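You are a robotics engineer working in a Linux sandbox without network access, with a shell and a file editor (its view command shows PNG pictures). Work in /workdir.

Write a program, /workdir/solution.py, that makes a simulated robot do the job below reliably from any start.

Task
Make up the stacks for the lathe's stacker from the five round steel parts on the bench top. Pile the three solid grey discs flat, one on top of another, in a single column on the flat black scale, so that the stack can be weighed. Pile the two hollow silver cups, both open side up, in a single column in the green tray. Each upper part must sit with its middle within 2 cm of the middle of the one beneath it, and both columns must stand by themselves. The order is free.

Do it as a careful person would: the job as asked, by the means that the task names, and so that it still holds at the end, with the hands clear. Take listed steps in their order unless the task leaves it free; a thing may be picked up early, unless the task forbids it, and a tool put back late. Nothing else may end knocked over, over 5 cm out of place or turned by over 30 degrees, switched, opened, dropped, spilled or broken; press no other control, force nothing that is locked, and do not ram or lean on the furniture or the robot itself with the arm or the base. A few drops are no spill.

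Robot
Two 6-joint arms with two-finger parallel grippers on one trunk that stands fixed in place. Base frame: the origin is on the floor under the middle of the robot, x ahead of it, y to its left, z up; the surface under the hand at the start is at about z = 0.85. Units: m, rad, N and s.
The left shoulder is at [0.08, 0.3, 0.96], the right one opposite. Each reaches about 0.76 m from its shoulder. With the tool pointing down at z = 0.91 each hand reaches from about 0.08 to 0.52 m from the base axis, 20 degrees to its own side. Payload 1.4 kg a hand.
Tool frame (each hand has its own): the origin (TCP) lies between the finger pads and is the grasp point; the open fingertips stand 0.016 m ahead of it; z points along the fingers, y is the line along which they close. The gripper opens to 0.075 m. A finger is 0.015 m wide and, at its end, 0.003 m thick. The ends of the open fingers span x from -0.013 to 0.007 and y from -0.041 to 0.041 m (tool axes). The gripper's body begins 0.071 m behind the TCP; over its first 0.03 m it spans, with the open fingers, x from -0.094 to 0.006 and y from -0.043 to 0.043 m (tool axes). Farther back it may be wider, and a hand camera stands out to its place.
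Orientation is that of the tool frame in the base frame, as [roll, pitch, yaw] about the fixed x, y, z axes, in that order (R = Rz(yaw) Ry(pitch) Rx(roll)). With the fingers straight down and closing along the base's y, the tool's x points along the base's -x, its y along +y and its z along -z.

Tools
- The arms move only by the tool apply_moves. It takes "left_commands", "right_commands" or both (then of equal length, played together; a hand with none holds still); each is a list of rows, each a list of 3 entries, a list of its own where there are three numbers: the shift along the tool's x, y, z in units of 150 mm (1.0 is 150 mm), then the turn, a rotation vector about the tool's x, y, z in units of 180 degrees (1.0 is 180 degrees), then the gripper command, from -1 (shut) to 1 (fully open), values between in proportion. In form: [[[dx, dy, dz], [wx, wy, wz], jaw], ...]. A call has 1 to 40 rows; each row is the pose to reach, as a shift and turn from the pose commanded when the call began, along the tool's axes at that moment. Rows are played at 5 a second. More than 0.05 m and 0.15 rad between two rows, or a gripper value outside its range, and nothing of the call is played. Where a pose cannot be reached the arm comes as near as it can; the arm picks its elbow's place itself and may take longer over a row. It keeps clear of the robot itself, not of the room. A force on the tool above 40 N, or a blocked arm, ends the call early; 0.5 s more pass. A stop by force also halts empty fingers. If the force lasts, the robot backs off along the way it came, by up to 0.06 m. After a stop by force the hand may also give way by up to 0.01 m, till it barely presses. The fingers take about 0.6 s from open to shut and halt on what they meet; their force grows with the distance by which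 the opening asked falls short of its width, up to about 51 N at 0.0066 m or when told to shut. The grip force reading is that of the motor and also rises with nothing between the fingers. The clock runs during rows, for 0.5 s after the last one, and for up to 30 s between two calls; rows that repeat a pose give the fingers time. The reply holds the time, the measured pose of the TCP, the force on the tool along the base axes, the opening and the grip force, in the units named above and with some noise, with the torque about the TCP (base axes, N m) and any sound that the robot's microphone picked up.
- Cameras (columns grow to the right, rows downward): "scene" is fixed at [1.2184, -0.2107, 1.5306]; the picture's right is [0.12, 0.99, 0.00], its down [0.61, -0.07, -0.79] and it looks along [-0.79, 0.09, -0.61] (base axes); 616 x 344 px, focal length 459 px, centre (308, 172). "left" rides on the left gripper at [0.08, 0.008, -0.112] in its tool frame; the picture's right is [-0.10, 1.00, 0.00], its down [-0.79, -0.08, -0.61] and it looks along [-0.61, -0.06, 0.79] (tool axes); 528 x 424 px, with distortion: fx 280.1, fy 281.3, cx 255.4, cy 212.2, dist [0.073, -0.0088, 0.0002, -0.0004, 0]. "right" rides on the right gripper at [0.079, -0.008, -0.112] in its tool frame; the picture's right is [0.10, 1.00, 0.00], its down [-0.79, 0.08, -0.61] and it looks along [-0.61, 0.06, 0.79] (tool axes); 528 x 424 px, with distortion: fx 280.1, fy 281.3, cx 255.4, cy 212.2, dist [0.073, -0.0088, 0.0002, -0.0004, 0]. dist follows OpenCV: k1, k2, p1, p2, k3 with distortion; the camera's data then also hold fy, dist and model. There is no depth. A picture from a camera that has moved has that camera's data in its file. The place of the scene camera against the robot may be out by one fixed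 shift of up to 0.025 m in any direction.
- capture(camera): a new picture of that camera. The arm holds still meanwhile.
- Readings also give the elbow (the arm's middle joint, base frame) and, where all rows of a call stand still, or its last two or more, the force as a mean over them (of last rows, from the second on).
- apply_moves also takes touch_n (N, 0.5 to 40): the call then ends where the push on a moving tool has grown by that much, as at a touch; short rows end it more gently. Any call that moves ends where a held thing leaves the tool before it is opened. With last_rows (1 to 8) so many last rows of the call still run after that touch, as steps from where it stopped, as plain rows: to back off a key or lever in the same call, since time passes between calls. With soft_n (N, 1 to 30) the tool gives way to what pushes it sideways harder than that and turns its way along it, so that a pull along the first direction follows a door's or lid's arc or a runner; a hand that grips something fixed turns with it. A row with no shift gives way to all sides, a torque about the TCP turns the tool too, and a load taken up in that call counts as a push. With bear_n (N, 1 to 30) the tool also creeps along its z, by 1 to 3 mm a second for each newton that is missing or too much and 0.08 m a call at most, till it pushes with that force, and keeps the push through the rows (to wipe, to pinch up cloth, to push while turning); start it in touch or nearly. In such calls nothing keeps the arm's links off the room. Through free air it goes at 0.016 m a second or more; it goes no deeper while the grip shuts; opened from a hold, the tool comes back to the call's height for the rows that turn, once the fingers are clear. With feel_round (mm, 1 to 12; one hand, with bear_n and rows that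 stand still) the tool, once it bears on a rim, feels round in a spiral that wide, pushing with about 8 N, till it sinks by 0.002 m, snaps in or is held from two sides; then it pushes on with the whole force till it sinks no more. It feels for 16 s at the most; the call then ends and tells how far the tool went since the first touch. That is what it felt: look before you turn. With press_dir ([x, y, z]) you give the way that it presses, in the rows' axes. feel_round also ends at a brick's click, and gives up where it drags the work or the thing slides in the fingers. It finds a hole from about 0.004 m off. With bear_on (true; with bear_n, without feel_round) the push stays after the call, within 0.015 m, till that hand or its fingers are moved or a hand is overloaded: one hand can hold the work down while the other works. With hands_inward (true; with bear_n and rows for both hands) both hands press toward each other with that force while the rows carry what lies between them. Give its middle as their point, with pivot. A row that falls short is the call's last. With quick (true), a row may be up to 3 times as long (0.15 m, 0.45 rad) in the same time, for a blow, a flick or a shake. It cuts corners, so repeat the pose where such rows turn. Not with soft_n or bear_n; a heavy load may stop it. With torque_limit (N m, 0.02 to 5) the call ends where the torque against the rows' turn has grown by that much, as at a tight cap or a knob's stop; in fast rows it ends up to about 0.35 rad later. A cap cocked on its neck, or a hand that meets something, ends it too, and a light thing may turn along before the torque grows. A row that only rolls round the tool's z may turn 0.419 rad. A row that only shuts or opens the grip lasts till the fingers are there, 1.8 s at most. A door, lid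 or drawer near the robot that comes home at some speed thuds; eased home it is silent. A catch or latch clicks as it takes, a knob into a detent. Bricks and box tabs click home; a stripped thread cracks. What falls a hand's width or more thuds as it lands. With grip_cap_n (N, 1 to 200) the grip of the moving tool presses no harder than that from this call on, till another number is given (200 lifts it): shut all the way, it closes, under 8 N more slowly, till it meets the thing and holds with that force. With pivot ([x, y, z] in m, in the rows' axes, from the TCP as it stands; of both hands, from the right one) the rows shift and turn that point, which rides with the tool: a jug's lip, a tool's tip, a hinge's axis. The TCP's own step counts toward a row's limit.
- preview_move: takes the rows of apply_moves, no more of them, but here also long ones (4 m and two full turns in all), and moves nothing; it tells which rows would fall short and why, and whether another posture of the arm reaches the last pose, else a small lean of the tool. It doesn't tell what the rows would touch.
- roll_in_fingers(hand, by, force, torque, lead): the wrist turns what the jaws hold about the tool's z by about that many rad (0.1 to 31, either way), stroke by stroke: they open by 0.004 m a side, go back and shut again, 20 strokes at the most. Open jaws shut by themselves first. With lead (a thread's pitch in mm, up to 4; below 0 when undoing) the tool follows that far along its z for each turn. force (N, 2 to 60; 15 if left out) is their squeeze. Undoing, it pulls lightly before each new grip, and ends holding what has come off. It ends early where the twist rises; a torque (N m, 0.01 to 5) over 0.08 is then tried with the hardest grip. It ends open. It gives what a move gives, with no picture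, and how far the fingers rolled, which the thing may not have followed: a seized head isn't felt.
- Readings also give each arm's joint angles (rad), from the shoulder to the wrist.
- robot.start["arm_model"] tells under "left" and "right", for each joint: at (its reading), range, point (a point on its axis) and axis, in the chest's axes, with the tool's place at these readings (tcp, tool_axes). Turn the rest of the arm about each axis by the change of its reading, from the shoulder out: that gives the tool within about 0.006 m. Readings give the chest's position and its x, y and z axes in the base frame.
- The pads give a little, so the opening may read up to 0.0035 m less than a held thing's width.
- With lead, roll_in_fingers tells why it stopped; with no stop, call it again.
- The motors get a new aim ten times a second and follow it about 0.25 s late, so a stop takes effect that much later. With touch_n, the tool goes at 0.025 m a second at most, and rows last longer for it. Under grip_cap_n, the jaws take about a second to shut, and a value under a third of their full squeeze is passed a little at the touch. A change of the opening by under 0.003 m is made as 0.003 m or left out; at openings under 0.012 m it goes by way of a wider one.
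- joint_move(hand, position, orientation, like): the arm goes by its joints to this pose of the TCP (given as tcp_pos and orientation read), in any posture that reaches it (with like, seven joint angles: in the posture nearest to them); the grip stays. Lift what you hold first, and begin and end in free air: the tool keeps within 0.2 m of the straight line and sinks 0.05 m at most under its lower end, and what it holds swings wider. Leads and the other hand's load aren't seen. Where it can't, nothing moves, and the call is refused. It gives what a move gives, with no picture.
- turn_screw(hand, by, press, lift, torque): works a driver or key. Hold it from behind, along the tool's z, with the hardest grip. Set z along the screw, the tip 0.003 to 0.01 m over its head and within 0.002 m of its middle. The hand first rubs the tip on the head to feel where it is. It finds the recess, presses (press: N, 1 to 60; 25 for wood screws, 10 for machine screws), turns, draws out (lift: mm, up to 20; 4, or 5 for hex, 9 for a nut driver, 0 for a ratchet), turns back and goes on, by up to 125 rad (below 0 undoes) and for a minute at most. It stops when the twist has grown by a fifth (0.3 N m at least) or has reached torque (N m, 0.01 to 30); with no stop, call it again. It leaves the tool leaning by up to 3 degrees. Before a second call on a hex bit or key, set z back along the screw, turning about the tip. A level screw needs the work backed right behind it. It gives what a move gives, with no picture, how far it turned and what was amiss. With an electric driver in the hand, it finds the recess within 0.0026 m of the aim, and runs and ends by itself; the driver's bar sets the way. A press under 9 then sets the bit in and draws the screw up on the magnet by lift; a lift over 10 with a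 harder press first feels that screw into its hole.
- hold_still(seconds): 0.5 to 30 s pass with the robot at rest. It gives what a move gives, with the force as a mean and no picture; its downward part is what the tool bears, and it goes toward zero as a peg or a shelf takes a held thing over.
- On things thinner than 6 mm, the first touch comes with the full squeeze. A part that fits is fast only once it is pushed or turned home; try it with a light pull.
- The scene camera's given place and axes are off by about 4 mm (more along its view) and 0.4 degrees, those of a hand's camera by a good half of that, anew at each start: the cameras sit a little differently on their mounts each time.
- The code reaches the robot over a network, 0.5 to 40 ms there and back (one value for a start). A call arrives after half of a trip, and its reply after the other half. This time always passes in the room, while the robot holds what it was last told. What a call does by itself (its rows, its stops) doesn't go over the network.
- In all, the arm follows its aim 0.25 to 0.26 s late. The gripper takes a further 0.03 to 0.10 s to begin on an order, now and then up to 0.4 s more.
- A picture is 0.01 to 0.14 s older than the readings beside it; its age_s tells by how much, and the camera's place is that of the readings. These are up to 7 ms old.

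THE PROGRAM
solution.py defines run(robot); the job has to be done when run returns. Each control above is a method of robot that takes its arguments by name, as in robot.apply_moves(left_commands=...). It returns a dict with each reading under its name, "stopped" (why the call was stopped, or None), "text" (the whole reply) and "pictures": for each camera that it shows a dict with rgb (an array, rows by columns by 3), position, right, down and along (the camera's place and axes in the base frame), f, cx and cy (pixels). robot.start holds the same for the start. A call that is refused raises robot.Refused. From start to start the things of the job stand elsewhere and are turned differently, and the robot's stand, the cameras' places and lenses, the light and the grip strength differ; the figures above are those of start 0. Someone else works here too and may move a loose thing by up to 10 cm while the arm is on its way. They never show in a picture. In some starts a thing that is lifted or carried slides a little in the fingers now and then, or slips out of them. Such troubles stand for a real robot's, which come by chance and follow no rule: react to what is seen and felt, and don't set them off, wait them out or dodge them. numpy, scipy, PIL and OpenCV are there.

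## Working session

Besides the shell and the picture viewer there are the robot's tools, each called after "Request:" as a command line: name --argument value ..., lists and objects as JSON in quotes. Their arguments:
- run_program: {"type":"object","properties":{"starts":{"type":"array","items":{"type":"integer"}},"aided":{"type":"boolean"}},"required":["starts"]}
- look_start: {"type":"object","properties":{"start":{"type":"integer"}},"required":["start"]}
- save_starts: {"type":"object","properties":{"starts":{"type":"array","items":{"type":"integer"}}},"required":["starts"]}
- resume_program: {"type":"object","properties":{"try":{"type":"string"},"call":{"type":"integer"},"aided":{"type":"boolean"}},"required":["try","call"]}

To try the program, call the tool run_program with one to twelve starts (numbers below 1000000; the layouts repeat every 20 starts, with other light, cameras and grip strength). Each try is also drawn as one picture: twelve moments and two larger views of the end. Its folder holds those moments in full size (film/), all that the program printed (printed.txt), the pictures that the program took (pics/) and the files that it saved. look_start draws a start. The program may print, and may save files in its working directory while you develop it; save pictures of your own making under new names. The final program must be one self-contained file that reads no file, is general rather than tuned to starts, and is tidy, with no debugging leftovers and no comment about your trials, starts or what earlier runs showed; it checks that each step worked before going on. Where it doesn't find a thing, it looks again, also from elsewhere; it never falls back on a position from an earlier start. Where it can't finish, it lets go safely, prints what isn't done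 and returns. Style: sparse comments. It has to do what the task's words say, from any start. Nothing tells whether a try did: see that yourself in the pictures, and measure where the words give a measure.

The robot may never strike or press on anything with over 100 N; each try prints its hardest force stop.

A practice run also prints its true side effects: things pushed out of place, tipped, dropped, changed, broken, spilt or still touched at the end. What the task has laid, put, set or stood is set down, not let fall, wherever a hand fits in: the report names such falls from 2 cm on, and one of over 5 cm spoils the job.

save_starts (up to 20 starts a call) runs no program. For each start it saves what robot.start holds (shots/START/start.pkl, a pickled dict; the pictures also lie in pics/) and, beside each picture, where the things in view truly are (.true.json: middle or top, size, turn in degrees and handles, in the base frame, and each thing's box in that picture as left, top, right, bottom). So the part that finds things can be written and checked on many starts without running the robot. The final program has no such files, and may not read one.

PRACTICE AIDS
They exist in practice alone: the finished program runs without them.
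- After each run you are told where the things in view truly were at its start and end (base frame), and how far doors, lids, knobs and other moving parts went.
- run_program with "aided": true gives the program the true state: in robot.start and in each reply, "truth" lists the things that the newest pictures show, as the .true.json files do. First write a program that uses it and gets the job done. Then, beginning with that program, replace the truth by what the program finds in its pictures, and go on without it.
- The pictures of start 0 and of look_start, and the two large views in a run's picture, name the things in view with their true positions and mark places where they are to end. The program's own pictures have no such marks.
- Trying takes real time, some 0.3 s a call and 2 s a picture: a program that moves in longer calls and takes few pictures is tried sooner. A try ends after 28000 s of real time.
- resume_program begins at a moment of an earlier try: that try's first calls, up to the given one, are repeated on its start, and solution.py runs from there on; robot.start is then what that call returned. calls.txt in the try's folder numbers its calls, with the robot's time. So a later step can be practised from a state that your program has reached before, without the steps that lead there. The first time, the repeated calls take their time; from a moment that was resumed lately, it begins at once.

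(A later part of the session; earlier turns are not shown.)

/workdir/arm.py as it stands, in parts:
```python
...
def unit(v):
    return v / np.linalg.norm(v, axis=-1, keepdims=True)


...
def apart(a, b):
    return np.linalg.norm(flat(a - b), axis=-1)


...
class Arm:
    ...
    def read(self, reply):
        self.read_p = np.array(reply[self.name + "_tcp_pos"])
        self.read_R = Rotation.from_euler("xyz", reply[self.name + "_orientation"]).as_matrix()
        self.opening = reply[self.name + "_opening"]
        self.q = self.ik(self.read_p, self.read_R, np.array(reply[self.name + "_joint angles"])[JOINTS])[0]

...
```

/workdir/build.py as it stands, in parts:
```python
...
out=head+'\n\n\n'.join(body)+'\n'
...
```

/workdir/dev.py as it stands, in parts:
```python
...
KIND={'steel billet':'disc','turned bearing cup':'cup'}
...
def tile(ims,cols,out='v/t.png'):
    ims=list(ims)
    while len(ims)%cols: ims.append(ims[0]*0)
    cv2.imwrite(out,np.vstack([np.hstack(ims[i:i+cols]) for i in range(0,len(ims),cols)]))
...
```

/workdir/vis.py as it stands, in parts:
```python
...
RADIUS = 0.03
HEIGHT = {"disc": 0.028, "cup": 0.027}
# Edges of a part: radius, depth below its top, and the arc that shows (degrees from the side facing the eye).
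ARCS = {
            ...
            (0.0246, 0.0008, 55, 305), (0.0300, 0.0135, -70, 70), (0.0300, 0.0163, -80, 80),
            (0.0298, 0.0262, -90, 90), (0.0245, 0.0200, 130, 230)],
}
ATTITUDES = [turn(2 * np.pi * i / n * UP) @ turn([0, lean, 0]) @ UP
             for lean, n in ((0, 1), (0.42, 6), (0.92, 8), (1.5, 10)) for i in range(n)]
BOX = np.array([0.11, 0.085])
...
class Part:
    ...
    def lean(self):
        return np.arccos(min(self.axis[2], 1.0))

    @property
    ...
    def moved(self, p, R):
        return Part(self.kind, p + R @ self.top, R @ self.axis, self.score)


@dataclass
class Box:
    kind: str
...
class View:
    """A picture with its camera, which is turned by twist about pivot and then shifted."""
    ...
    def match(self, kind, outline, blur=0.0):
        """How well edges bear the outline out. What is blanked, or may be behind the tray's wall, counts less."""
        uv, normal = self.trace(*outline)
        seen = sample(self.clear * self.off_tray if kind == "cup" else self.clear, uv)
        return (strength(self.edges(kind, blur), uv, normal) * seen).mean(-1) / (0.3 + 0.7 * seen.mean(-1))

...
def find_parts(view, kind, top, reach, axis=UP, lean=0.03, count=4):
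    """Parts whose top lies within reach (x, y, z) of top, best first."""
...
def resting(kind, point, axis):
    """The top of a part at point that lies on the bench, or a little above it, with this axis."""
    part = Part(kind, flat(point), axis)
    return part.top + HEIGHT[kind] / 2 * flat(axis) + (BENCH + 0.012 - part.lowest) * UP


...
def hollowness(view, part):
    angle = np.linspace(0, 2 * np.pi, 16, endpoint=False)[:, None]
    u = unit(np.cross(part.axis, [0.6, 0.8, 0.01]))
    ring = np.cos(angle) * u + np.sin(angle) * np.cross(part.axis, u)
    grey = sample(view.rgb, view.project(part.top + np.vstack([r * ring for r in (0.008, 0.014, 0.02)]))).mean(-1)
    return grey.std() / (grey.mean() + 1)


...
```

```bash
cd /workdir && sed -n 414,510p job.py; cat build.py; cat drops.py; cat mkdrop.sh; cat tracing.py; cat dev.py; cat /tmp/mkset.py; ls runs
```

```text
            self.hints.append(column.pop().top)

    def put_back(self, arm):
        tilt = level_tilt(self.held)[1]
        place = min(self.vacant[::-1] or [flat(arm.p) + self.floor(arm.p) * UP],
                    key=lambda place: self.best_heading(arm, place + 0.025 * UP, tilt)[0])
        if arm.load < 1:
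            self.lift(arm, self.held.kind)
        self.set_down(arm, place, self.carry(arm, place))

    def recover(self, arm, kind):
        """Ends with the hand open, empty and raised; a part still held goes back onto the bench."""
        was_held = self.held
        if was_held and arm.holds():
            self.hints = []
            self.put_back(arm)
        elif was_held:
            self.mishaps.append(flat(arm.p) + (self.floor(arm.p) + HEIGHT[kind]) * UP)
            self.hints.append(self.mishaps[-1])
        self.let_go(arm)
        if was_held:
            self.audit(arm, kind)

    def let_go(self, arm):
        if arm.holds():
            arm.move(flat(arm.p) + (self.floor(arm.p) + 0.02) * UP, arm.R, 0.006, 0.0, learn=False)
        arm.load, self.held = 0.0, None
        if arm.jaw < 1:
            arm.grip(1.0)
        self.rise(arm, 0.98)

    def build(self, kind):
        arm, column = self.arms[HAND[kind]], self.columns[kind]
        for _ in range(COUNT[kind] + 10):
            if len(column) == COUNT[kind]:
                break
            try:
                part = self.find_loose(arm, kind)
                if not part:
                    break
                if BOX_OF[kind] in self.boxes:
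                    self.stack(arm, part)
                else:
                    self.hints.append(part.top)
                    self.find_container(arm, kind)
            except Trouble as trouble:
                print(f"Trying again: {trouble}")
                try:
                    self.recover(arm, kind)
                except Trouble:
                    self.let_go(arm)
        self.hints = []
        self.park(arm)

    def verify(self):
        """Looks at both columns again, and for parts left on the bench."""
        self.survey()
        for kind, column in self.columns.items():
            arm = self.arms[HAND[kind]]
            self.audit(arm, kind)
            left = [part.top for part in self.loose if part.score > 0.42 and arm.covers(part.top)]
            if len(column) == COUNT[kind] and any(self.loose_near(arm, kind, top) for top in left):
                column.pop()
            self.mishaps, self.hints = self.mishaps + self.hints, []
            self.park(arm)

    def work(self):
        for arm in self.arms.values():
            arm.move(arm.p + 0.09 * UP, arm.R, 0.02, learn=False)
            self.park(arm)
        for _ in range(3):
            for kind in COUNT:
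                self.build(kind)
            self.verify()
            if not self.missing():
                break

    def missing(self):
        return [f"{COUNT[kind] - len(column)} {kind}(s) not stacked on the {BOX_OF[kind]}"
                for kind, column in self.columns.items() if len(column) < COUNT[kind]]


def run(robot):
    job = Job(robot)
    try:
        job.work()
    except Trouble as trouble:
        print(f"Giving up: {trouble}")
        for arm in job.arms.values():
            with suppress(Trouble):
                job.let_go(arm)
    print("Not done: " + "; ".join(job.missing()) if job.missing() else "Both columns stand.")
import re,sys
src=[open(f).read() for f in('arm.py','vis.py','job.py')]
body=[re.sub(r'^(from|import) .*\n','',s,flags=re.M).strip('\n') for s in src]
head='''"""Stacks the two cups in the green tray and the three discs on the scale."""
from contextlib import suppress
from dataclasses import dataclass

import cv2
import numpy as np
from scipy.spatial.transform import Rotation

'''
out=head+'\n\n\n'.join(body)+'\n'
if len(sys.argv)>1: out+=open('tracing.py').read()
open('solution.py','w').write(out)

import sys as _sys
_carry = Job.carry
def _dropping(self, arm, base):
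    kind = self.held.kind
    if not hasattr(self, 'rng'):
        self.rng = np.random.default_rng(SEED + int(abs(self.robot.start['left_tcp_pos'][0] * 1e5 + self.robot.start['right_tcp_pos'][1] * 1e7)))
        self.todo = {k: list(v) for k, v in SCRIPT.items()}
    todo = self.todo[kind]
    if _sys._getframe(1).f_code.co_name == 'stack' and todo and len(self.columns[kind]) >= todo[0][0]:
        _, mode, lo, hi = todo.pop(0); u = self.rng.uniform(lo, hi)
        box = self.boxes[BOX_OF[kind]]
        if mode == 'edge':
            start = arm.p if box.outside(arm.p) > .03 else base + .25 * unit(flat(self.vacant[0] - base))
            line = np.linspace(flat(start), flat(base), 200); place = line[np.abs(box.outside(line) - u).argmin()] + base[2] * UP
        else:
            place = base + u * turn(self.rng.uniform(0, 6.28) * UP)[0]
        _carry(self, arm, place)
        arm.grip(0.85); arm.move(arm.p, arm.R, load=0.0, learn=False); arm.grip(-1.0)
        r = self.robot.capture(camera='scene')
        T = min([t for t in r['truth'] if t['name'] in ('steel billet', 'turned bearing cup') and t['name'][0] == 'st'[kind == 'cup']], key=lambda t: apart(np.array(t['centre']), place) - (t['centre'][2] - .85) * .3 - t['tilt'] * .002)
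        raise Trouble(f"DROP {kind} {mode} {u:.3f} at {_r(place)} -> {T['centre']} tilt {T['tilt']}")
    return _carry(self, arm, base)
Job.carry = _dropping
#!/bin/sh
python build.py dev; cat drops.py >> solution.py; echo "SEED = $1; SCRIPT = $2" >> solution.py; python -c "import solution"


import pickle, traceback, time
_LOG = []
def _wrap(cls, name, fmt):
    f = getattr(cls, name)
    def g(self, *a, **k):
        r = f(self, *a, **k)
        t = fmt(self, r, *a, **k)
        if t: print(t)
        return r
    setattr(cls, name, g)
_r = lambda v, n=3: np.round(v, n).tolist()
_P = lambda p: p and f"{p.kind} {_r(p.top)} tilt {np.degrees(np.arccos(min(1, p.axis[2]))):.0f} s{p.score:.2f}"
_wrap(Arm, 'move', lambda s, r, p, R, *a, **k: f"     mv {s.name[0]} {_r(p)} err {_r((s.p-p)*1000, 0)} rot {np.degrees(np.linalg.norm(turn_of(R.T@s.R))):.0f} load {s.load} q2 {s.q[2]:.2f}")
_wrap(Job, 'spot', lambda s, r, v, p, reach, *a: f"   spot {_P(r)} d {r and _r((r.top-p.top)*1000, 0)}")
_wrap(Job, 'loose_near', lambda s, r, arm, k, p: f"  near {_r(p)}: {_P(r)}")
_wrap(Job, 'survey', lambda s, r: f" survey {[(p.kind, _r(p.top[:2], 2), round(p.score, 2)) for p in s.loose]} {[(b.kind, _r(b.foot[:2]), round(b.score, 2)) for b in s.boxes.values()]}")
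_wrap(Job, 'plan', lambda s, r, arm, p: f"  plan tilt {np.degrees(np.arccos(-r[2,2])):.0f} swing {np.degrees(np.arctan2(-r[0,1], r[1,1])-arm.bearing(p.top)):.0f} clear {s.clearance(p.top-.003*UP, r):.3f} twist {_r(np.degrees(turn_of(arm.twist)),1)} dz {arm.offset[2]:.3f} fr {_r(arm.friction/FRICTION,1)}")
_wrap(Job, 'measure_base', lambda s, r, *a: f"   base {_r(r)} shift {_r(s.shift)}")
_wrap(Job, 'measure_grip', lambda s, r, *a: f"   grip {_r(s.held.top*1000, 0)} lean {np.degrees(r.lean):.0f}")
_wrap(Job, 'stack', lambda s, r, arm, p: f"STACKED {_P(s.columns[p.kind][-1])}")
_wrap(Job, 'fallen_near', lambda s, r, *a: f"  fallen {_P(r)}")
_fb = find_box
def find_box(view, kind, *a, **k):
    b = _fb(view, kind, *a, **k)
    if np.any(view.dist): print('   box', kind, b and (_r(b.foot), round(b.score, 2)))
    return b
_run = run
class _Robot:
    def __init__(s, robot): s.r = robot; s.start = robot.start; s.Refused = robot.Refused; s.n = 0
    def __getattr__(s, name):
        def f(**k):
            s.n += 1
            r = getattr(s.r, name)(**k)
            if name == 'capture':
                T = [t for t in r.get('truth', []) if t['name'] in ('steel billet', 'turned bearing cup')]
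                print(f"    #{s.n} capture {k['camera']}", [(t['centre'], t['tilt']) for t in T if k['camera'] == 'scene' or (t['name'][0] == 's') == (k['camera'] == 'left')] if T else '')
            elif r['stopped']: print(f"#{s.n} t={r['time']} STOP", r['stopped'])
            if name != 'capture': s.last = {k: v for k, v in r.items() if k not in ('truth', 'text', 'pictures')}
            else: _LOG.append((s.n, k['camera'], getattr(s, 'last', None), r))
            return r
        return f
def run(robot):
    import io, contextlib
    out = io.StringIO()
    try:
        with contextlib.redirect_stdout(out): _run(_Robot(robot))
    except Exception: out.write(traceback.format_exc())
    open('trace.txt', 'w').write(out.getvalue())
    pickle.dump((robot.start, _LOG), open('log.pkl', 'wb'))
    print('\n'.join(l[:150] for l in out.getvalue().split('\n') if l[:1] not in ' S' or 'Error' in l))
import pickle,cv2,numpy as np
from vis import *
np.set_printoptions(suppress=True,linewidth=220,precision=4)
KIND={'steel billet':'disc','turned bearing cup':'cup'}
def caps(run):
    st,L=pickle.load(open(f'runs/{run}/log.pkl','rb'))
    for tag,h,s,r in L:
        if tag.startswith('cap'):
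            (cam,p),=r['pictures'].items(); yield st,tag[4:],h,s,cam,p,r.get('truth')
def parts(T): return [(KIND[t['name']],np.array(t['centre'])+[0,0,HEIGHT[KIND[t['name']]]/2],t) for t in T if t['name'] in KIND]
def crop(view,kind,top,axis,txt,size=300,extra=()):
    uv=view.project(part_outline(kind,top,axis,view.eye,24)[0]); c=uv.mean(0); w=max(np.ptp(uv,axis=0).max()*1.5,20); k=size/w
    s=-1 if np.any(view.dist) else 1
    M=np.array([[s*k,0,size/2-s*k*c[0]],[0,s*k,size/2-s*k*c[1]]])
    im=cv2.warpAffine(view.rgb[:,:,::-1].astype(np.uint8),M,(size,size),flags=cv2.INTER_CUBIC)
    for q in uv@M[:,:2].T+M[:,2]: cv2.circle(im,(int(q[0]*8),int(q[1]*8)),8,(0,0,255),-1,cv2.LINE_AA,3)
    for i,t in enumerate(txt.split('\n')): cv2.putText(im,t,(3,14+15*i),0,.45,(0,255,255),1,cv2.LINE_AA)
    return im
def tile(ims,cols,out='v/t.png'):
    ims=list(ims)
    while len(ims)%cols: ims.append(ims[0]*0)
    cv2.imwrite(out,np.vstack([np.hstack(ims[i:i+cols]) for i in range(0,len(ims),cols)]))
import json,glob
def scenes():
    for S in [0]+list(range(2,20)):
        st=pickle.load(open(f'shots/{S}/start.pkl','rb'))
        yield f's{S}',st['pictures']['scene'],json.load(open(f'shots/{S}/pics/000_scene.true.json'))['things']

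def boxes(T):
    B={}
    for t in T:
        if t['name']=='pass tray' and 'centre' in t: B['tray']=Box('tray',np.r_[t['centre'][:2],.85],np.radians(t['yaw']))
        if t['name']=='parts scale pan': B['scale']=Box('scale',np.r_[t['top'][0]-.018,t['top'][1],.85],0.)
    return B
def draw(view,outs,txt=''):
    im=view.rgb[:,:,::-1].astype(np.uint8).copy()
    im[view.clear<.5]//=2
    for o in outs:
        for q in view.project(o[0]): cv2.circle(im,(int(q[0]*8),int(q[1]*8)),8,(0,0,255),-1,cv2.LINE_AA,3)
    if np.any(view.dist): im=im[::-1,::-1].copy()
    cv2.putText(im,txt,(3,14),0,.5,(0,255,255),1,cv2.LINE_AA)
    return im
def pic(run,n):
    st,L=pickle.load(open(f'runs/{run}/log.pkl','rb'))
    for m,cam,last,r in L:
        if m==n: return r['pictures'][cam],last,r.get('truth')
import sys,re,glob,pickle,os; sys.path.insert(0,'/workdir')
from dev import *
os.makedirs('/tmp/set',exist_ok=True)
for run in sorted(sum([glob.glob(f'runs/{a}*') for a in sys.argv[1:]],[])):
    st,L=pickle.load(open(f'{run}/log.pkl','rb')); P={n:(cam,last,r) for n,cam,last,r in L}
    lines=open(f'{run}/trace.txt').read().split('\n'); cal={}; caps=[]; seen=set(); boxes_={}
    for i,l in enumerate(lines):
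        m=re.match(r' +#(\d+) capture (left|right)',l)
        if m: caps.append(int(m[1])); hand=m[2]
        m=re.match(r' +plan .*twist (\[.*?\]) dz (\S+)',l)
        if m: cal[hand]=(np.radians(eval(m[1])),float(m[2]))
        m=re.match(r' survey .*\] (\[\(.scale.*)',l)
        if l.startswith('  fallen'):
            point=np.array(eval(re.match(r' +near (\[.*?\])',lines[i+1])[1])); kind='cup' if hand=='right' else 'disc'
            T=[t for t in P[caps[-3]][2]['truth'] if t['name'] in KIND]
            key=(kind,tuple((point[:2]/.04).round()),tuple((tuple((np.array(t['centre'])/.02).round()),round(t['tilt']/10)) for t in T if KIND[t['name']]==kind))
            if key in seen: continue
            seen.add(key); tw,dz=cal.get(hand,(np.zeros(3),0.)); V=[]
            for n in caps[-3:]:
                cam,last,r=P[n]; R=Rotation.from_euler('xyz',last[cam+'_orientation']).as_matrix()
                V.append((r['pictures'][cam],dz*UP,np.array(last[cam+'_tcp_pos']),R@turn(tw)@R.T))
            pickle.dump(dict(views=V,point=point,kind=kind,truth=T,boxes=boxes(P[caps[-3]][2]['truth'])),open(f'/tmp/set/{run[5:8]}_{run[-2:]}_{caps[-3]:04d}.pkl','wb'))
002_start0
003_start0
003_start5
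004_start0
005_start2
005_start3
005_start5
006_start20
006_start23
007_start20
008_start20
009_start2
010_start20
011_start20
012_start20
012_start22
012_start24
012_start25
012_start26
012_start27
012_start28
012_start29
012_start30
012_start31
012_start32
012_start33
013_start28
014_start20
014_start24
014_start28
014_start37
015_start20
015_start22
015_start27
016_start23
016_start27
016_start31
016_start33
016_start37
016_start38
```

```bash
cd /workdir && cat > /tmp/ls.py <<'E'
import sys,glob,pickle; sys.path.insert(0,'/workdir')
from dev import *
for f in sorted(glob.glob('/tmp/set/*.pkl'))[:400]:
    c=pickle.load(open(f,'rb'))
    near=[(KIND[t['name']][0],np.round(t['centre'],3).tolist(),round(t['tilt'])) for t in c['truth'] if apart(np.array(t['centre']),c['point'])<.15]
    if f[-5] in '05': print(f[9:-4],c['kind'],c['point'],near)
print(c['truth'][0])
E
python /tmp/ls.py
```

```text
016_23_0080 cup [ 0.546 -0.392  0.871] [('c', [0.539, -0.375, 0.867], 180)]
016_23_0245 disc [0.55  0.13  0.926] [('d', [0.531, 0.118, 0.882], 0), ('d', [0.592, 0.166, 0.898], 90)]
016_23_0415 cup [ 0.538 -0.379  0.882] [('c', [0.539, -0.375, 0.867], 180)]
016_23_0435 cup [ 0.543 -0.382  0.881] [('c', [0.536, -0.41, 0.884], 90)]
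016_23_0575 cup [ 0.543 -0.382  0.881] [('c', [0.527, -0.399, 0.867], 0), ('c', [0.531, -0.464, 0.884], 90)]
016_23_0590 cup [ 0.499 -0.416  0.895] [('c', [0.527, -0.399, 0.867], 0), ('c', [0.531, -0.464, 0.884], 90)]
016_23_0630 cup [ 0.487 -0.401  0.887] [('c', [0.505, -0.404, 0.867], 0), ('c', [0.482, -0.461, 0.883], 90)]
016_27_0035 cup [ 0.577 -0.464  0.896] [('c', [0.459, -0.493, 0.867], 180)]
016_27_0245 disc [0.502 0.037 0.896] [('d', [0.533, 0.02, 0.882], 0), ('d', [0.477, 0.169, 0.864], 0)]
016_27_0320 disc [0.68  0.38  0.878] []
016_27_0410 cup [ 0.503 -0.539  0.881] [('c', [0.469, -0.517, 0.867], 180), ('c', [0.512, -0.555, 0.881], 30)]
016_27_0665 cup [ 0.5   -0.54   0.881] [('c', [0.473, -0.519, 0.867], 180), ('c', [0.514, -0.557, 0.881], 31)]
016_27_0680 cup [ 0.538 -0.605  0.93 ] [('c', [0.473, -0.519, 0.867], 180), ('c', [0.514, -0.557, 0.881], 31)]
016_31_0170 cup [ 0.473 -0.27   0.898] [('c', [0.484, -0.271, 0.867], 0), ('c', [0.523, -0.171, 0.88], 90)]
016_31_0180 cup [ 0.439 -0.279  0.912] [('c', [0.484, -0.271, 0.867], 0), ('c', [0.523, -0.171, 0.88], 90)]
016_31_0805 cup [ 0.535 -0.184  0.872] [('c', [0.494, -0.285, 0.867], 0), ('c', [0.528, -0.173, 0.88], 90)]
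016_31_0920 cup [ 0.539 -0.173  0.878] [('c', [0.494, -0.284, 0.867], 0), ('c', [0.533, -0.175, 0.88], 90)]
016_31_0960 cup [ 0.498 -0.284  0.879] [('c', [0.533, -0.175, 0.88], 90)]
016_31_1010 cup [ 0.54  -0.176  0.878] [('c', [0.494, -0.288, 0.867], 0), ('c', [0.533, -0.175, 0.88], 90)]
016_33_0035 cup [ 0.619 -0.228  0.871] [('c', [0.5, -0.159, 0.863], 180)]
016_33_0110 cup [ 0.62  -0.251  0.88 ] []
016_33_0120 cup [ 0.611 -0.277  0.905] []
016_33_0175 cup [ 0.515 -0.253  0.877] [('c', [0.569, -0.348, 0.867], 0), ('c', [0.5, -0.159, 0.863], 180)]
016_33_0310 disc [0.549 0.182 0.887] [('d', [0.51, 0.18, 0.882], 0), ('d', [0.508, 0.179, 0.91], 0)]
016_33_0415 cup [ 0.553 -0.249  0.877] [('c', [0.569, -0.348, 0.867], 0), ('c', [0.519, -0.183, 0.863], 180)]
016_37_0360 cup [ 0.576 -0.317  0.882] [('c', [0.627, -0.292, 0.867], 0), ('c', [0.572, -0.317, 0.867], 180)]
016_37_0620 cup [0.641 0.13  0.896] [('d', [0.566, 0.091, 0.882], 0), ('d', [0.564, 0.093, 0.91], 180), ('d', [0.562, 0.093, 0.938], 0)]
016_37_0645 cup [ 0.483 -0.183  0.917] [('c', [0.485, -0.18, 0.867], 180)]
016_37_0690 cup [ 0.474 -0.182  0.902] [('c', [0.528, -0.183, 0.867], 180)]
016_37_0850 disc [0.611 0.066 0.898] [('d', [0.566, 0.091, 0.882], 0), ('d', [0.564, 0.093, 0.91], 180), ('d', [0.562, 0.093, 0.938], 0)]
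016_38_0335 cup [0.471 0.162 0.878] [('d', [0.481, 0.07, 0.882], 0), ('d', [0.481, 0.07, 0.91], 180), ('d', [0.476, 0.07, 0.938], 0)]
{'name': 'steel billet', 'centre': [0.481, 0.07, 0.882], 'size': [0.06, 0.06, 0.028], 'yaw': 159.0, 'tilt': 0, 'foot_top_z': [0.868, 0.896]}
```

```bash
cd /workdir && cat > /tmp/show.py <<'E'
import sys,glob,pickle; sys.path.insert(0,'/workdir')
from dev import *
ims=[]
for name in sys.argv[1:]:
    c=pickle.load(open(f'/tmp/set/{name}.pkl','rb'))
    for v in c['views']:
        V=View(*v); im=V.rgb[::-1,::-1,::-1].astype(np.uint8).copy()
        cv2.putText(im,name,(3,14),0,.5,(0,255,255),1,cv2.LINE_AA); ims.append(im)
tile(ims,3)
E
python /tmp/show.py 016_23_0080 016_33_0415 016_31_0170
```

```text
(no output)
```

View /workdir/v/t.png

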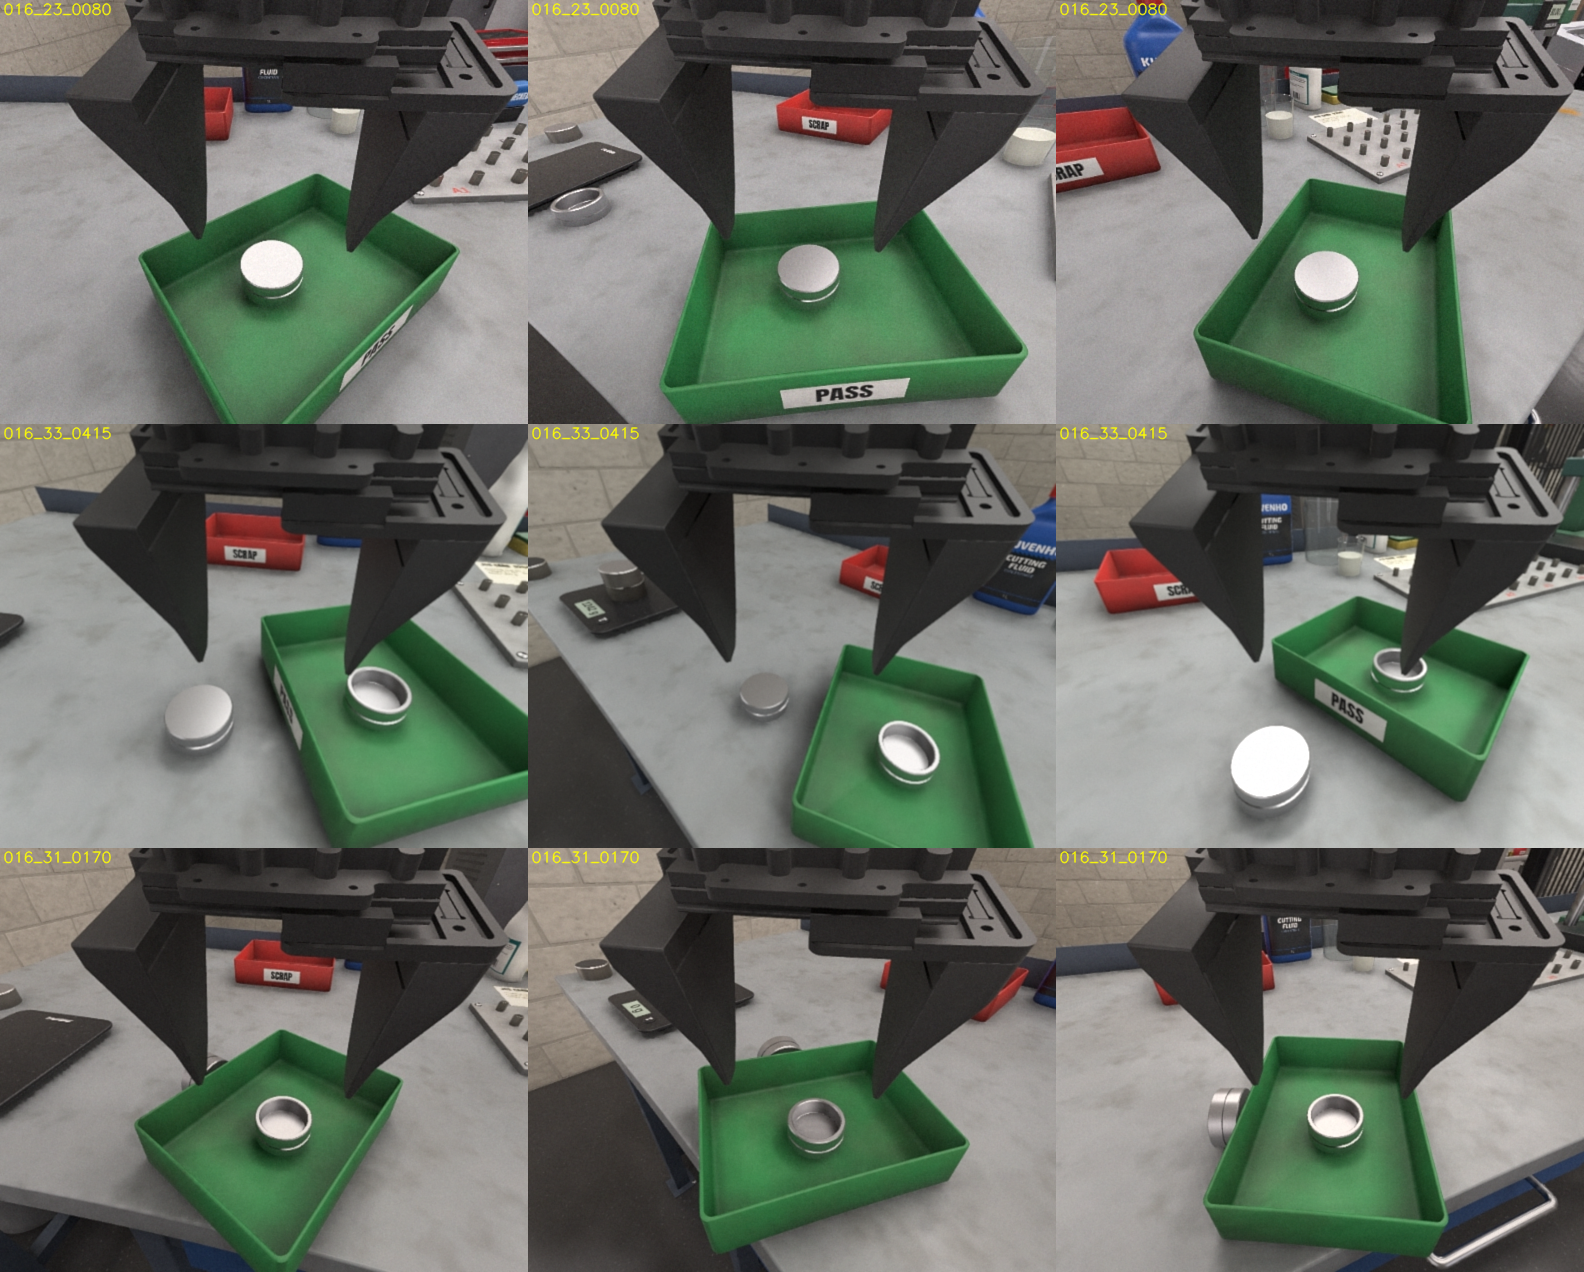

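```bash
cd /workdir && cp arm.py /tmp/arm_016.py && cp vis.py /tmp/vis_016.py && cp job.py /tmp/job_016.py && python build.py && cp solution.py /tmp/sol_016.py && python - <<'E'
import pickle,numpy as np
st=pickle.load(open('shots/0/start.pkl','rb'))
print(np.array(st['arm_model']['right']['range']))
E
cat > /tmp/sub.py <<'E'
import sys,glob,pickle; sys.path.insert(0,'/workdir')
from dev import *
keep=[];seen={}
for f in sorted(glob.glob('/tmp/set/*.pkl')):
    c=pickle.load(open(f,'rb'))
    near=[(KIND[t['name']][0],tuple((np.array(t['centre'][:2])/.03).round()),round(t['tilt']/20)) for t in c['truth'] if apart(np.array(t['centre']),c['point'])<.12]
    key=(f[9:15],c['kind'],tuple(near)) if near else (f[9:15],c['kind'],tuple((c['point'][:2]/.15).round()))
    seen[key]=seen.get(key,0)+1
    if seen[key]<=2: keep.append(f[9:-4])
print(len(keep)); open('/tmp/subset.txt','w').write('\n'.join(keep))
E
python /tmp/sub.py
```

```text
[[-2.58309  3.01942]
 [-1.53589  2.05949]
 [ 0.       0.     ]
 [ 0.03491  3.05433]
 [-1.53589  1.53589]
 [ 0.03491  3.10669]
 [-2.05949  2.05949]]
104
```

```bash
cd /workdir && python - <<'E'
s=open('vis.py').read()
s=s.replace('''HEIGHT = {"disc": 0.028, "cup": 0.027}
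''','''HEIGHT = {"disc": 0.028, "cup": 0.027, "cup bottom": 0.027}
OTHER_FACE = {"disc": "disc", "cup": "cup bottom", "cup bottom": "cup"}
''')
s=s.replace('''(0.0245, 0.0200, 130, 230)],
''','''(0.0245, 0.0200, 130, 230)],
    "cup bottom": [(0.0298, 0.0012, -90, 90), (0.0286, 0.0, -80, 80), (0.0292, 0.0002, 80, 280),
                   (0.0300, 0.0107, -70, 70), (0.0300, 0.0135, -80, 80), (0.0298, 0.0262, -90, 90)],
''')
s=s.replace('''        return np.arccos(min(self.axis[2], 1.0))
''','''        return np.arccos(np.clip(self.axis[2], -1, 1))
''')
s=s.replace('''        return Part(self.kind, p + R @ self.top, R @ self.axis, self.score)
''','''        return Part(self.kind, p + R @ self.top, R @ self.axis, self.score)

    def reversed(self):
        return Part(OTHER_FACE[self.kind], 2 * self.middle - self.top, -self.axis, self.score)
''')
s=s.replace('''if kind == "cup" else self.clear''','''if "cup" in kind else self.clear''')
open('vis.py','w').write(s)
E
cat > /tmp/cand.py <<'E'
import sys,glob,pickle,time,os; sys.path.insert(0,'/workdir')
from dev import *
cv2.setNumThreads(1)
def spot(view,part,reach,lean):
    if part.axis@(view.eye-part.middle)<0:
        s=spot(view,part.reversed(),reach,lean); return s and s.reversed()
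    f=find_parts(view,part.kind,part.top,reach,part.axis,lean,3)
    return f[0] if f else None
os.makedirs('/tmp/cand',exist_ok=True)
for name in open('/tmp/subset.txt').read().split()[int(sys.argv[1])::2]:
    c=pickle.load(open(f'/tmp/set/{name}.pkl','rb')); V=[View(*v) for v in c['views']]; point=c['point']; out=[]; t0=time.time()
    for i,view in enumerate(V):
        for face in {c['kind'],OTHER_FACE[c['kind']]}:
            for axis in ATTITUDES:
                if axis@unit(view.eye-point)>.15:
                    for p in find_parts(view,face,resting(face,point,axis),(.11,.11,.02),axis,.2,4):
                        if p.score>.32 and not any(j==i and q.kind==face and np.linalg.norm(q.top-p.top)<.004 and q.axis@p.axis>.997 and q.score>p.score-.01 for j,q,_,_ in out):
                            out.append((i,p,hollowness(view,p),[spot(o,p,(.015,)*3,.01) for o in V if o is not view]))
    pickle.dump(out,open(f'/tmp/cand/{name}.pkl','wb')); print(name,len(out),round(time.time()-t0),flush=True)
E
export OMP_NUM_THREADS=1 OPENBLAS_NUM_THREADS=1; (timeout 5000 python /tmp/cand.py 0 > /tmp/c0.txt 2>&1 &) ; (timeout 5000 python /tmp/cand.py 1 > /tmp/c1.txt 2>&1 &); sleep 120; cat /tmp/c0.txt /tmp/c1.txt
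```

```text
016_23_0052 113 80
016_23_0245 52 21
016_23_0058 98 86
016_23_0296 56 22
```

```bash
cd /workdir && python build.py dev && python -c "import solution"
```

```text
(no output)
```

Request:
run_program --starts '[34,35,36,39,44,46,47,48]' --aided false

```text
start 34: the program ran to its end; ended at 291 s after 147 calls; force stops 0; side effects: none; picture: runs/017_start34/film.png
truly, at the start (base frame, m): steel billet middle [0.414, 0.309, 0.864], turned -125.0 degrees; parts scale pan top [0.548, 0.12, 0.868], turned -90.0 degrees; steel billet middle [0.695, 0.255, 0.864], turned -6.0 degrees; steel billet middle [0.537, 0.379, 0.864], turned 45.0 degrees; turned bearing cup middle [0.503, -0.021, 0.863], turned -67.0 degrees; pass tray top [0.512, -0.328, 0.854], turned 144.0 degrees; turned bearing cup middle [0.631, -0.047, 0.863], turned 110.0 degrees; pass tray middle [0.512, -0.328, 0.877], turned 144.0 degrees; left bench drawer middle [0.582, -0.424, 0.713], slid to 0.0 (shut 0.0, open 0.38)
truly, at the end (base frame, m): steel billet middle [0.532, 0.118, 0.882], turned -147.0 degrees; parts scale pan top [0.548, 0.12, 0.868], turned -90.0 degrees; steel billet middle [0.53, 0.118, 0.91], turned 15.0 degrees; steel billet middle [0.529, 0.118, 0.938], turned -23.0 degrees; turned bearing cup middle [0.512, -0.331, 0.867], turned -104.0 degrees; pass tray top [0.512, -0.328, 0.854], turned 144.0 degrees; turned bearing cup middle [0.512, -0.333, 0.894], turned 98.0 degrees; pass tray middle [0.512, -0.328, 0.877], turned 144.0 degrees; parts scale tare button middle [0.444, 0.065, 0.869], slid to -0.0 (shut 0.0, open 0.002); parts scale middle [0.53, 0.12, 0.859], turned -90.0 degrees
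truly, parts that move: left bench drawer slides from 0 (shut) to 380 (open) mm: 0 at the start, 0 to 0 on the way, 0 at the end; parts scale tare button slides from 0 (shut) to 2 (open) mm: -0 at the start, -0 to -0 on the way, -0 at the end
Both columns stand.

start 35: the program ran to its end; ended at 306 s after 154 calls; force stops 0; side effects: none; picture: runs/017_start35/film.png
truly, at the start (base frame, m): steel billet middle [0.378, 0.209, 0.864], turned -115.0 degrees; parts scale pan top [0.498, 0.07, 0.868], turned -90.0 degrees; steel billet middle [0.498, 0.211, 0.864], turned -69.0 degrees; steel billet middle [0.521, 0.303, 0.864], turned -160.0 degrees; turned bearing cup middle [0.373, -0.147, 0.863], turned 121.0 degrees; pass tray top [0.534, -0.372, 0.854], turned -160.0 degrees; turned bearing cup middle [0.631, -0.079, 0.863], turned 73.0 degrees; pass tray middle [0.534, -0.372, 0.877], turned -160.0 degrees; parts scale middle [0.48, 0.07, 0.859], turned -90.0 degrees; parts scale tare button middle [0.394, 0.015, 0.869], slid to -0.0 (shut 0.0, open 0.002); left bench drawer middle [0.532, -0.474, 0.713], slid to 0.0 (shut 0.0, open 0.38)
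truly, at the end (base frame, m): steel billet middle [0.481, 0.07, 0.882], turned -112.0 degrees; parts scale pan top [0.498, 0.07, 0.868], turned -90.0 degrees; steel billet middle [0.48, 0.069, 0.91], turned -85.0 degrees; steel billet middle [0.476, 0.069, 0.938], turned 172.0 degrees; turned bearing cup middle [0.526, -0.377, 0.867], turned 86.0 degrees; pass tray top [0.534, -0.372, 0.854], turned -160.0 degrees; turned bearing cup middle [0.529, -0.377, 0.894], turned 57.0 degrees; pass tray middle [0.534, -0.372, 0.877], turned -160.0 degrees; parts scale tare button middle [0.394, 0.015, 0.869], slid to -0.0 (shut 0.0, open 0.002); parts scale middle [0.48, 0.07, 0.859], turned -90.0 degrees
truly, parts that move: parts scale tare button slides from 0 (shut) to 2 (open) mm: -0 at the start, -0 to -0 on the way, -0 at the end; left bench drawer slides from 0 (shut) to 380 (open) mm: 0 at the start, 0 to 0 on the way, 0 at the end
Trying again: the cup is not where it was
Both columns stand.

start 36: the program ran to its end; ended at 249 s after 135 calls; force stops 0; side effects: none; picture: runs/017_start36/film.png
truly, at the start (base frame, m): steel billet middle [0.511, 0.223, 0.864], turned -125.0 degrees; parts scale pan top [0.498, 0.07, 0.868], turned -90.0 degrees; steel billet middle [0.651, 0.173, 0.864], turned -57.0 degrees; steel billet middle [0.488, 0.338, 0.864], turned -82.0 degrees; turned bearing cup middle [0.363, -0.07, 0.863], turned 15.0 degrees; pass tray top [0.552, -0.321, 0.854], turned 32.0 degrees; turned bearing cup middle [0.632, -0.133, 0.863], turned 105.0 degrees; pass tray middle [0.552, -0.321, 0.877], turned 32.0 degrees; parts scale middle [0.48, 0.07, 0.859], turned -90.0 degrees; left bench drawer middle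 [0.532, -0.474, 0.713], slid to 0.0 (shut 0.0, open 0.38)
truly, at the end (base frame, m): steel billet middle [0.479, 0.068, 0.882], turned -112.0 degrees; parts scale pan top [0.498, 0.07, 0.868], turned -90.0 degrees; steel billet middle [0.477, 0.068, 0.91], turned -143.0 degrees; steel billet middle [0.473, 0.069, 0.938], turned -74.0 degrees; turned bearing cup middle [0.547, -0.324, 0.867], turned -25.0 degrees; pass tray top [0.552, -0.321, 0.854], turned 32.0 degrees; turned bearing cup middle [0.545, -0.325, 0.894], turned 86.0 degrees; pass tray middle [0.552, -0.321, 0.877], turned 32.0 degrees; parts scale tare button middle [0.394, 0.015, 0.869], slid to -0.0 (shut 0.0, open 0.002); parts scale middle [0.48, 0.07, 0.859], turned -90.0 degrees
truly, parts that move: left bench drawer slides from 0 (shut) to 380 (open) mm: 0 at the start, 0 to 0 on the way, 0 at the end; parts scale tare button slides from 0 (shut) to 2 (open) mm: -0 at the start, -0 to -0 on the way, -0 at the end
Both columns stand.

start 39: the program ran to its end; ended at 3911 s after 855 calls; force stops 0; side effects: none; picture: runs/017_start39/film.png
truly, at the start (base frame, m): steel billet middle [0.417, 0.212, 0.864], turned -140.0 degrees; parts scale pan top [0.548, 0.07, 0.868], turned -90.0 degrees; steel billet middle [0.699, 0.19, 0.864], turned 61.0 degrees; steel billet middle [0.465, 0.33, 0.864], turned -56.0 degrees; turned bearing cup middle [0.473, -0.179, 0.863], turned -165.0 degrees; pass tray top [0.531, -0.41, 0.854], turned -103.0 degrees; turned bearing cup middle [0.625, -0.161, 0.863], turned -102.0 degrees; pass tray middle [0.531, -0.41, 0.877], turned -103.0 degrees; parts scale middle [0.53, 0.07, 0.859], turned -90.0 degrees; left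 bench drawer middle [0.582, -0.474, 0.713], slid to 0.0 (shut 0.0, open 0.38)
truly, at the end (base frame, m): steel billet middle [0.531, 0.069, 0.882], turned -85.0 degrees; parts scale pan top [0.548, 0.07, 0.868], turned -90.0 degrees; steel billet middle [0.53, 0.068, 0.91], turned 44.0 degrees; steel billet middle [0.529, -0.419, 0.895], turned 145.0 degrees; turned bearing cup middle [0.531, -0.415, 0.867], turned 166.0 degrees; pass tray top [0.531, -0.41, 0.854], turned -103.0 degrees; turned bearing cup middle [0.625, -0.161, 0.863], turned -102.0 degrees; pass tray middle [0.531, -0.41, 0.877], turned -103.0 degrees; parts scale tare button middle [0.444, 0.015, 0.869], slid to -0.0 (shut 0.0, open 0.002); parts scale middle [0.53, 0.07, 0.859], turned -90.0 degrees
truly, parts that move: left bench drawer slides from 0 (shut) to 380 (open) mm: 0 at the start, 0 to 0 on the way, 0 at the end; parts scale tare button slides from 0 (shut) to 2 (open) mm: -0 at the start, -0 to -0 on the way, -0 at the end
Trying again: the cup is not where it was
Trying again: a pose is out of reach
Trying again: a pose is out of reach
Trying again: a pose is out of reach
Trying again: a pose is out of reach
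Trying again: a pose is out of reach
Trying again: a pose is out of reach
Trying again: a pose is out of reach
Trying again: a pose is out of reach
Trying again: a pose is out of reach
Trying again: a pose is out of reach
Trying again: a pose is out of reach
Trying again: a pose is out of reach
Trying again: a pose is out of reach
Trying again: a pose is out of reach
Trying again: a pose is out of reach
Trying again: a pose is out of reach
Trying again: a pose is out of reach
Trying again: a pose is out of reach
Trying again: a pose is out of reach
Trying again: a pose is out of reach
Not done: 1 disc(s) not stacked on the scale

start 44: the program ran to its end; ended at 312 s after 167 calls; force stops 0; side effects: none; picture: runs/017_start44/film.png
truly, at the start (base frame, m): steel billet middle [0.486, 0.425, 0.864], turned -104.0 degrees; parts scale pan top [0.498, 0.22, 0.868], turned -90.0 degrees; steel billet middle [0.596, 0.354, 0.864], turned -97.0 degrees; steel billet middle [0.573, 0.48, 0.864], turned 92.0 degrees; turned bearing cup middle [0.447, -0.018, 0.863], turned 154.0 degrees; pass tray top [0.439, -0.301, 0.854], turned 174.0 degrees; turned bearing cup middle [0.6, -0.038, 0.863], turned -91.0 degrees; pass tray middle [0.439, -0.301, 0.877], turned 174.0 degrees; left bench drawer middle [0.532, -0.324, 0.713], slid to 0.0 (shut 0.0, open 0.38)
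truly, at the end (base frame, m): steel billet middle [0.481, 0.218, 0.882], turned -131.0 degrees; parts scale pan top [0.498, 0.22, 0.868], turned -90.0 degrees; steel billet middle [0.477, 0.218, 0.91], turned -114.0 degrees; steel billet middle [0.474, 0.218, 0.938], turned 61.0 degrees; turned bearing cup middle [0.438, -0.306, 0.867], turned -114.0 degrees; pass tray top [0.439, -0.301, 0.854], turned 175.0 degrees; turned bearing cup middle [0.442, -0.309, 0.894], turned 146.0 degrees; pass tray middle [0.439, -0.301, 0.877], turned 175.0 degrees; parts scale tare button middle [0.394, 0.165, 0.869], slid to -0.0 (shut 0.0, open 0.002); parts scale middle [0.48, 0.22, 0.859], turned -90.0 degrees; left bench drawer middle [0.532, -0.324, 0.713], slid to 0.0 (shut 0.0, open 0.38)
truly, parts that move: left bench drawer slides from 0 (shut) to 380 (open) mm: 0 at the start, 0 to 0 on the way, 0 at the end; parts scale tare button slides from 0 (shut) to 2 (open) mm: -0 at the start, -0 to -0 on the way, -0 at the end
Trying again: the cup is not where it was
Both columns stand.

start 46: the program ran to its end; ended at 267 s after 146 calls; force stops 0; side effects: none; picture: runs/017_start46/film.png
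truly, at the start (base frame, m): steel billet middle [0.417, 0.238, 0.864], turned -171.0 degrees; parts scale pan top [0.548, 0.07, 0.868], turned -90.0 degrees; steel billet middle [0.641, 0.309, 0.864], turned -149.0 degrees; steel billet middle [0.497, 0.341, 0.864], turned 98.0 degrees; turned bearing cup middle [0.434, -0.128, 0.863], turned -27.0 degrees; pass tray top [0.602, -0.376, 0.854], turned 139.0 degrees; turned bearing cup middle [0.604, -0.089, 0.863], turned 60.0 degrees; pass tray middle [0.602, -0.376, 0.877], turned 139.0 degrees; left bench drawer middle [0.582, -0.474, 0.713], slid to 0.0 (shut 0.0, open 0.38); parts scale middle [0.53, 0.07, 0.859], turned -90.0 degrees
truly, at the end (base frame, m): steel billet middle [0.531, 0.068, 0.882], turned 167.0 degrees; parts scale pan top [0.548, 0.07, 0.868], turned -90.0 degrees; steel billet middle [0.525, 0.068, 0.91], turned 66.0 degrees; steel billet middle [0.519, 0.07, 0.938], turned -177.0 degrees; turned bearing cup middle [0.603, -0.38, 0.867], turned -60.0 degrees; pass tray top [0.602, -0.376, 0.854], turned 139.0 degrees; turned bearing cup middle [0.603, -0.381, 0.894], turned 30.0 degrees; parts scale tare button middle [0.444, 0.015, 0.869], slid to -0.0 (shut 0.0, open 0.002); pass tray middle [0.602, -0.376, 0.877], turned 139.0 degrees; parts scale middle [0.53, 0.07, 0.859], turned -90.0 degrees
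truly, parts that move: left bench drawer slides from 0 (shut) to 380 (open) mm: 0 at the start, 0 to 0 on the way, 0 at the end; parts scale tare button slides from 0 (shut) to 2 (open) mm: -0 at the start, -0 to -0 on the way, -0 at the end
Trying again: the disc is not where it was
Both columns stand.

start 47: the program ran to its end; ended at 281 s after 154 calls; force stops 0; side effects: none; picture: runs/017_start47/film.png
truly, at the start (base frame, m): steel billet middle [0.477, 0.169, 0.864], turned 89.0 degrees; parts scale pan top [0.548, 0.02, 0.868], turned -90.0 degrees; steel billet middle [0.662, 0.159, 0.864], turned 76.0 degrees; steel billet middle [0.611, 0.281, 0.864], turned -68.0 degrees; turned bearing cup middle [0.511, -0.136, 0.863], turned 37.0 degrees; pass tray top [0.489, -0.518, 0.854], turned 173.0 degrees; turned bearing cup middle [0.693, -0.206, 0.863], turned 95.0 degrees; pass tray middle [0.489, -0.518, 0.877], turned 173.0 degrees; parts scale tare button middle [0.444, -0.035, 0.869], slid to -0.0 (shut 0.0, open 0.002); parts scale middle [0.53, 0.02, 0.859], turned -90.0 degrees; left bench drawer middle [0.582, -0.524, 0.713], slid to 0.0 (shut 0.0, open 0.38)
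truly, at the end (base frame, m): steel billet middle [0.532, 0.019, 0.882], turned 80.0 degrees; parts scale pan top [0.548, 0.02, 0.868], turned -90.0 degrees; steel billet middle [0.525, 0.022, 0.91], turned -99.0 degrees; steel billet middle [0.518, 0.026, 0.938], turned 43.0 degrees; turned bearing cup middle [0.483, -0.52, 0.867], turned -11.0 degrees; pass tray top [0.489, -0.518, 0.854], turned 173.0 degrees; turned bearing cup middle [0.481, -0.526, 0.894], turned 1.0 degrees; pass tray middle [0.489, -0.518, 0.877], turned 173.0 degrees; parts scale tare button middle [0.444, -0.035, 0.869], slid to -0.0 (shut 0.0, open 0.002)
truly, parts that move: parts scale tare button slides from 0 (shut) to 2 (open) mm: -0 at the start, -0 to -0 on the way, -0 at the end; left bench drawer slides from 0 (shut) to 380 (open) mm: 0 at the start, 0 to 0 on the way, 0 at the end
Both columns stand.

start 48: the program ran to its end; ended at 281 s after 152 calls; force stops 0; side effects: none; picture: runs/017_start48/film.png
truly, at the start (base frame, m): steel billet middle [0.497, 0.172, 0.864], turned -73.0 degrees; parts scale pan top [0.548, 0.02, 0.868], turned -90.0 degrees; steel billet middle [0.599, 0.181, 0.864], turned -43.0 degrees; steel billet middle [0.46, 0.282, 0.864], turned -40.0 degrees; turned bearing cup middle [0.478, -0.259, 0.863], turned 140.0 degrees; pass tray top [0.627, -0.476, 0.854], turned 30.0 degrees; turned bearing cup middle [0.587, -0.149, 0.863], turned 133.0 degrees; parts scale tare button middle [0.444, -0.035, 0.869], slid to -0.0 (shut 0.0, open 0.002); pass tray middle [0.627, -0.476, 0.877], turned 30.0 degrees; parts scale middle [0.53, 0.02, 0.859], turned -90.0 degrees; left bench drawer middle [0.582, -0.524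, 0.713], slid to 0.0 (shut 0.0, open 0.38)
truly, at the end (base frame, m): steel billet middle [0.529, 0.017, 0.882], turned -68.0 degrees; parts scale pan top [0.548, 0.02, 0.868], turned -90.0 degrees; steel billet middle [0.527, 0.018, 0.91], turned -87.0 degrees; steel billet middle [0.523, 0.018, 0.938], turned -61.0 degrees; turned bearing cup middle [0.604, -0.467, 0.867], turned 100.0 degrees; pass tray top [0.627, -0.476, 0.854], turned 30.0 degrees; turned bearing cup middle [0.601, -0.468, 0.894], turned 104.0 degrees; parts scale tare button middle [0.444, -0.035, 0.869], slid to -0.0 (shut 0.0, open 0.002)
truly, parts that move: parts scale tare button slides from 0 (shut) to 2 (open) mm: -0 at the start, -0 to -0 on the way, -0 at the end; left bench drawer slides from 0 (shut) to 380 (open) mm: 0 at the start, 0 to 0 on the way, 0 at the end
Trying again: the cup is not where it was
Both columns stand.
```

```bash
cd /workdir && grep -v '^     mv' runs/017_start39/trace.txt | head -70 | cut -c1-260; cat /tmp/c0.txt /tmp/c1.txt | wc -l; pgrep -fa cand.py
```

```text
    #9 capture scene 
 survey [('disc', [0.44, 0.32], 0.52), ('disc', [0.67, 0.18], 0.49), ('cup', [0.45, -0.19], 0.42), ('disc', [0.39, 0.2], 0.41), ('cup', [0.6, -0.17], 0.4)] [('scale', [0.504, 0.064], 0.81), ('tray', [0.508, -0.417], 0.76)]
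    #11 capture right 
  near [0.45, -0.189, 0.878]: cup [0.466, -0.186, 0.877] tilt 0 s0.46
  plan tilt 22 swing -0 clear 0.015 twist [3.2, 3.1, -0.8] dz 0.000 fr [0.9, 0.9, 1.0, 0.9, 0.9, 1.0]
    #14 capture right 
   spot cup [0.476, -0.179, 0.874] tilt 0 s0.44 d [9.0, 6.0, -3.0]
    #16 capture right 
   spot cup [0.473, -0.178, 0.882] tilt 2 s0.50 d [-3.0, 1.0, 5.0]
    #21 capture right 
   spot cup [0.522, -0.414, 0.956] tilt 3 s0.56 d [-0.0, -1.0, -0.0]
   grip [-1.0, -1.0, -7.0] lean 3
   box tray ([0.533, -0.42, 0.85], 0.45)
   base [0.533, -0.42, 0.854] shift [0.025, -0.003, 0.0]
    #29 capture right 
   spot cup [0.531, -0.418, 0.882] tilt 1 s0.67 d [-2.0, 2.0, 1.0]
STACKED cup [0.531, -0.418, 0.882] tilt 0 s0.00
    #33 capture scene 
 survey [('disc', [0.47, 0.31], 0.54), ('disc', [0.7, 0.17], 0.49), ('disc', [0.42, 0.2], 0.41), ('disc', [0.63, -0.17], 0.38)] [('scale', [0.529, 0.06], 0.81), ('tray', [0.533, -0.42], 0.76)]
    #35 capture right 
    #37 capture right 
    #39 capture right 
   spot None d None
   spot None d None
   spot None d None
   spot cup [0.408, 0.212, 0.89] tilt 51 s0.35 d [2.0, 7.0, 12.0]
   spot None d None
   spot None d None
   spot None d None
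   spot None d None
   spot None d None
   spot None d None
   spot None d None
   spot None d None
   spot None d None
   spot cup [0.396, 0.206, 0.871] tilt 56 s0.37 d [-10.0, 4.0, -4.0]
   spot None d None
   spot None d None
  fallen cup [0.406, 0.202, 0.875] tilt 58 s0.36
  near [0.466, 0.314, 0.878]: cup [0.406, 0.202, 0.875] tilt 58 s0.36
    #41 capture right 
    #43 capture right 
    #45 capture right 
   spot None d None
   spot None d None
   spot None d None
   spot None d None
   spot None d None
   spot None d None
   spot None d None
   spot cup [0.452, 0.324, 0.869] tilt 61 s0.32 d [-6.0, 11.0, -7.0]
   spot cup [0.422, 0.198, 0.878] tilt 53 s0.33 d [12.0, -1.0, 0.0]
   spot None d None
   spot None d None
   spot None d None
   spot None d None
   spot None d None
  fallen cup [0.41, 0.199, 0.878] tilt 51 s0.32
  near [0.406, 0.202, 0.875]: cup [0.41, 0.199, 0.878] tilt 51 s0.32
  plan tilt 62 swing -17 clear -0.002 twist [1.9, 2.4, -0.8] dz -0.002 fr [0.9, 0.8, 0.4, 0.3, 0.8, 0.9]
    #47 capture right 
   spot None d None
Trying again: the cup is not where it was
    #50 capture right 
    #52 capture right 
    #54 capture right 
   spot None d None
   spot None d None
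   spot None d None
   spot None d None
104
```

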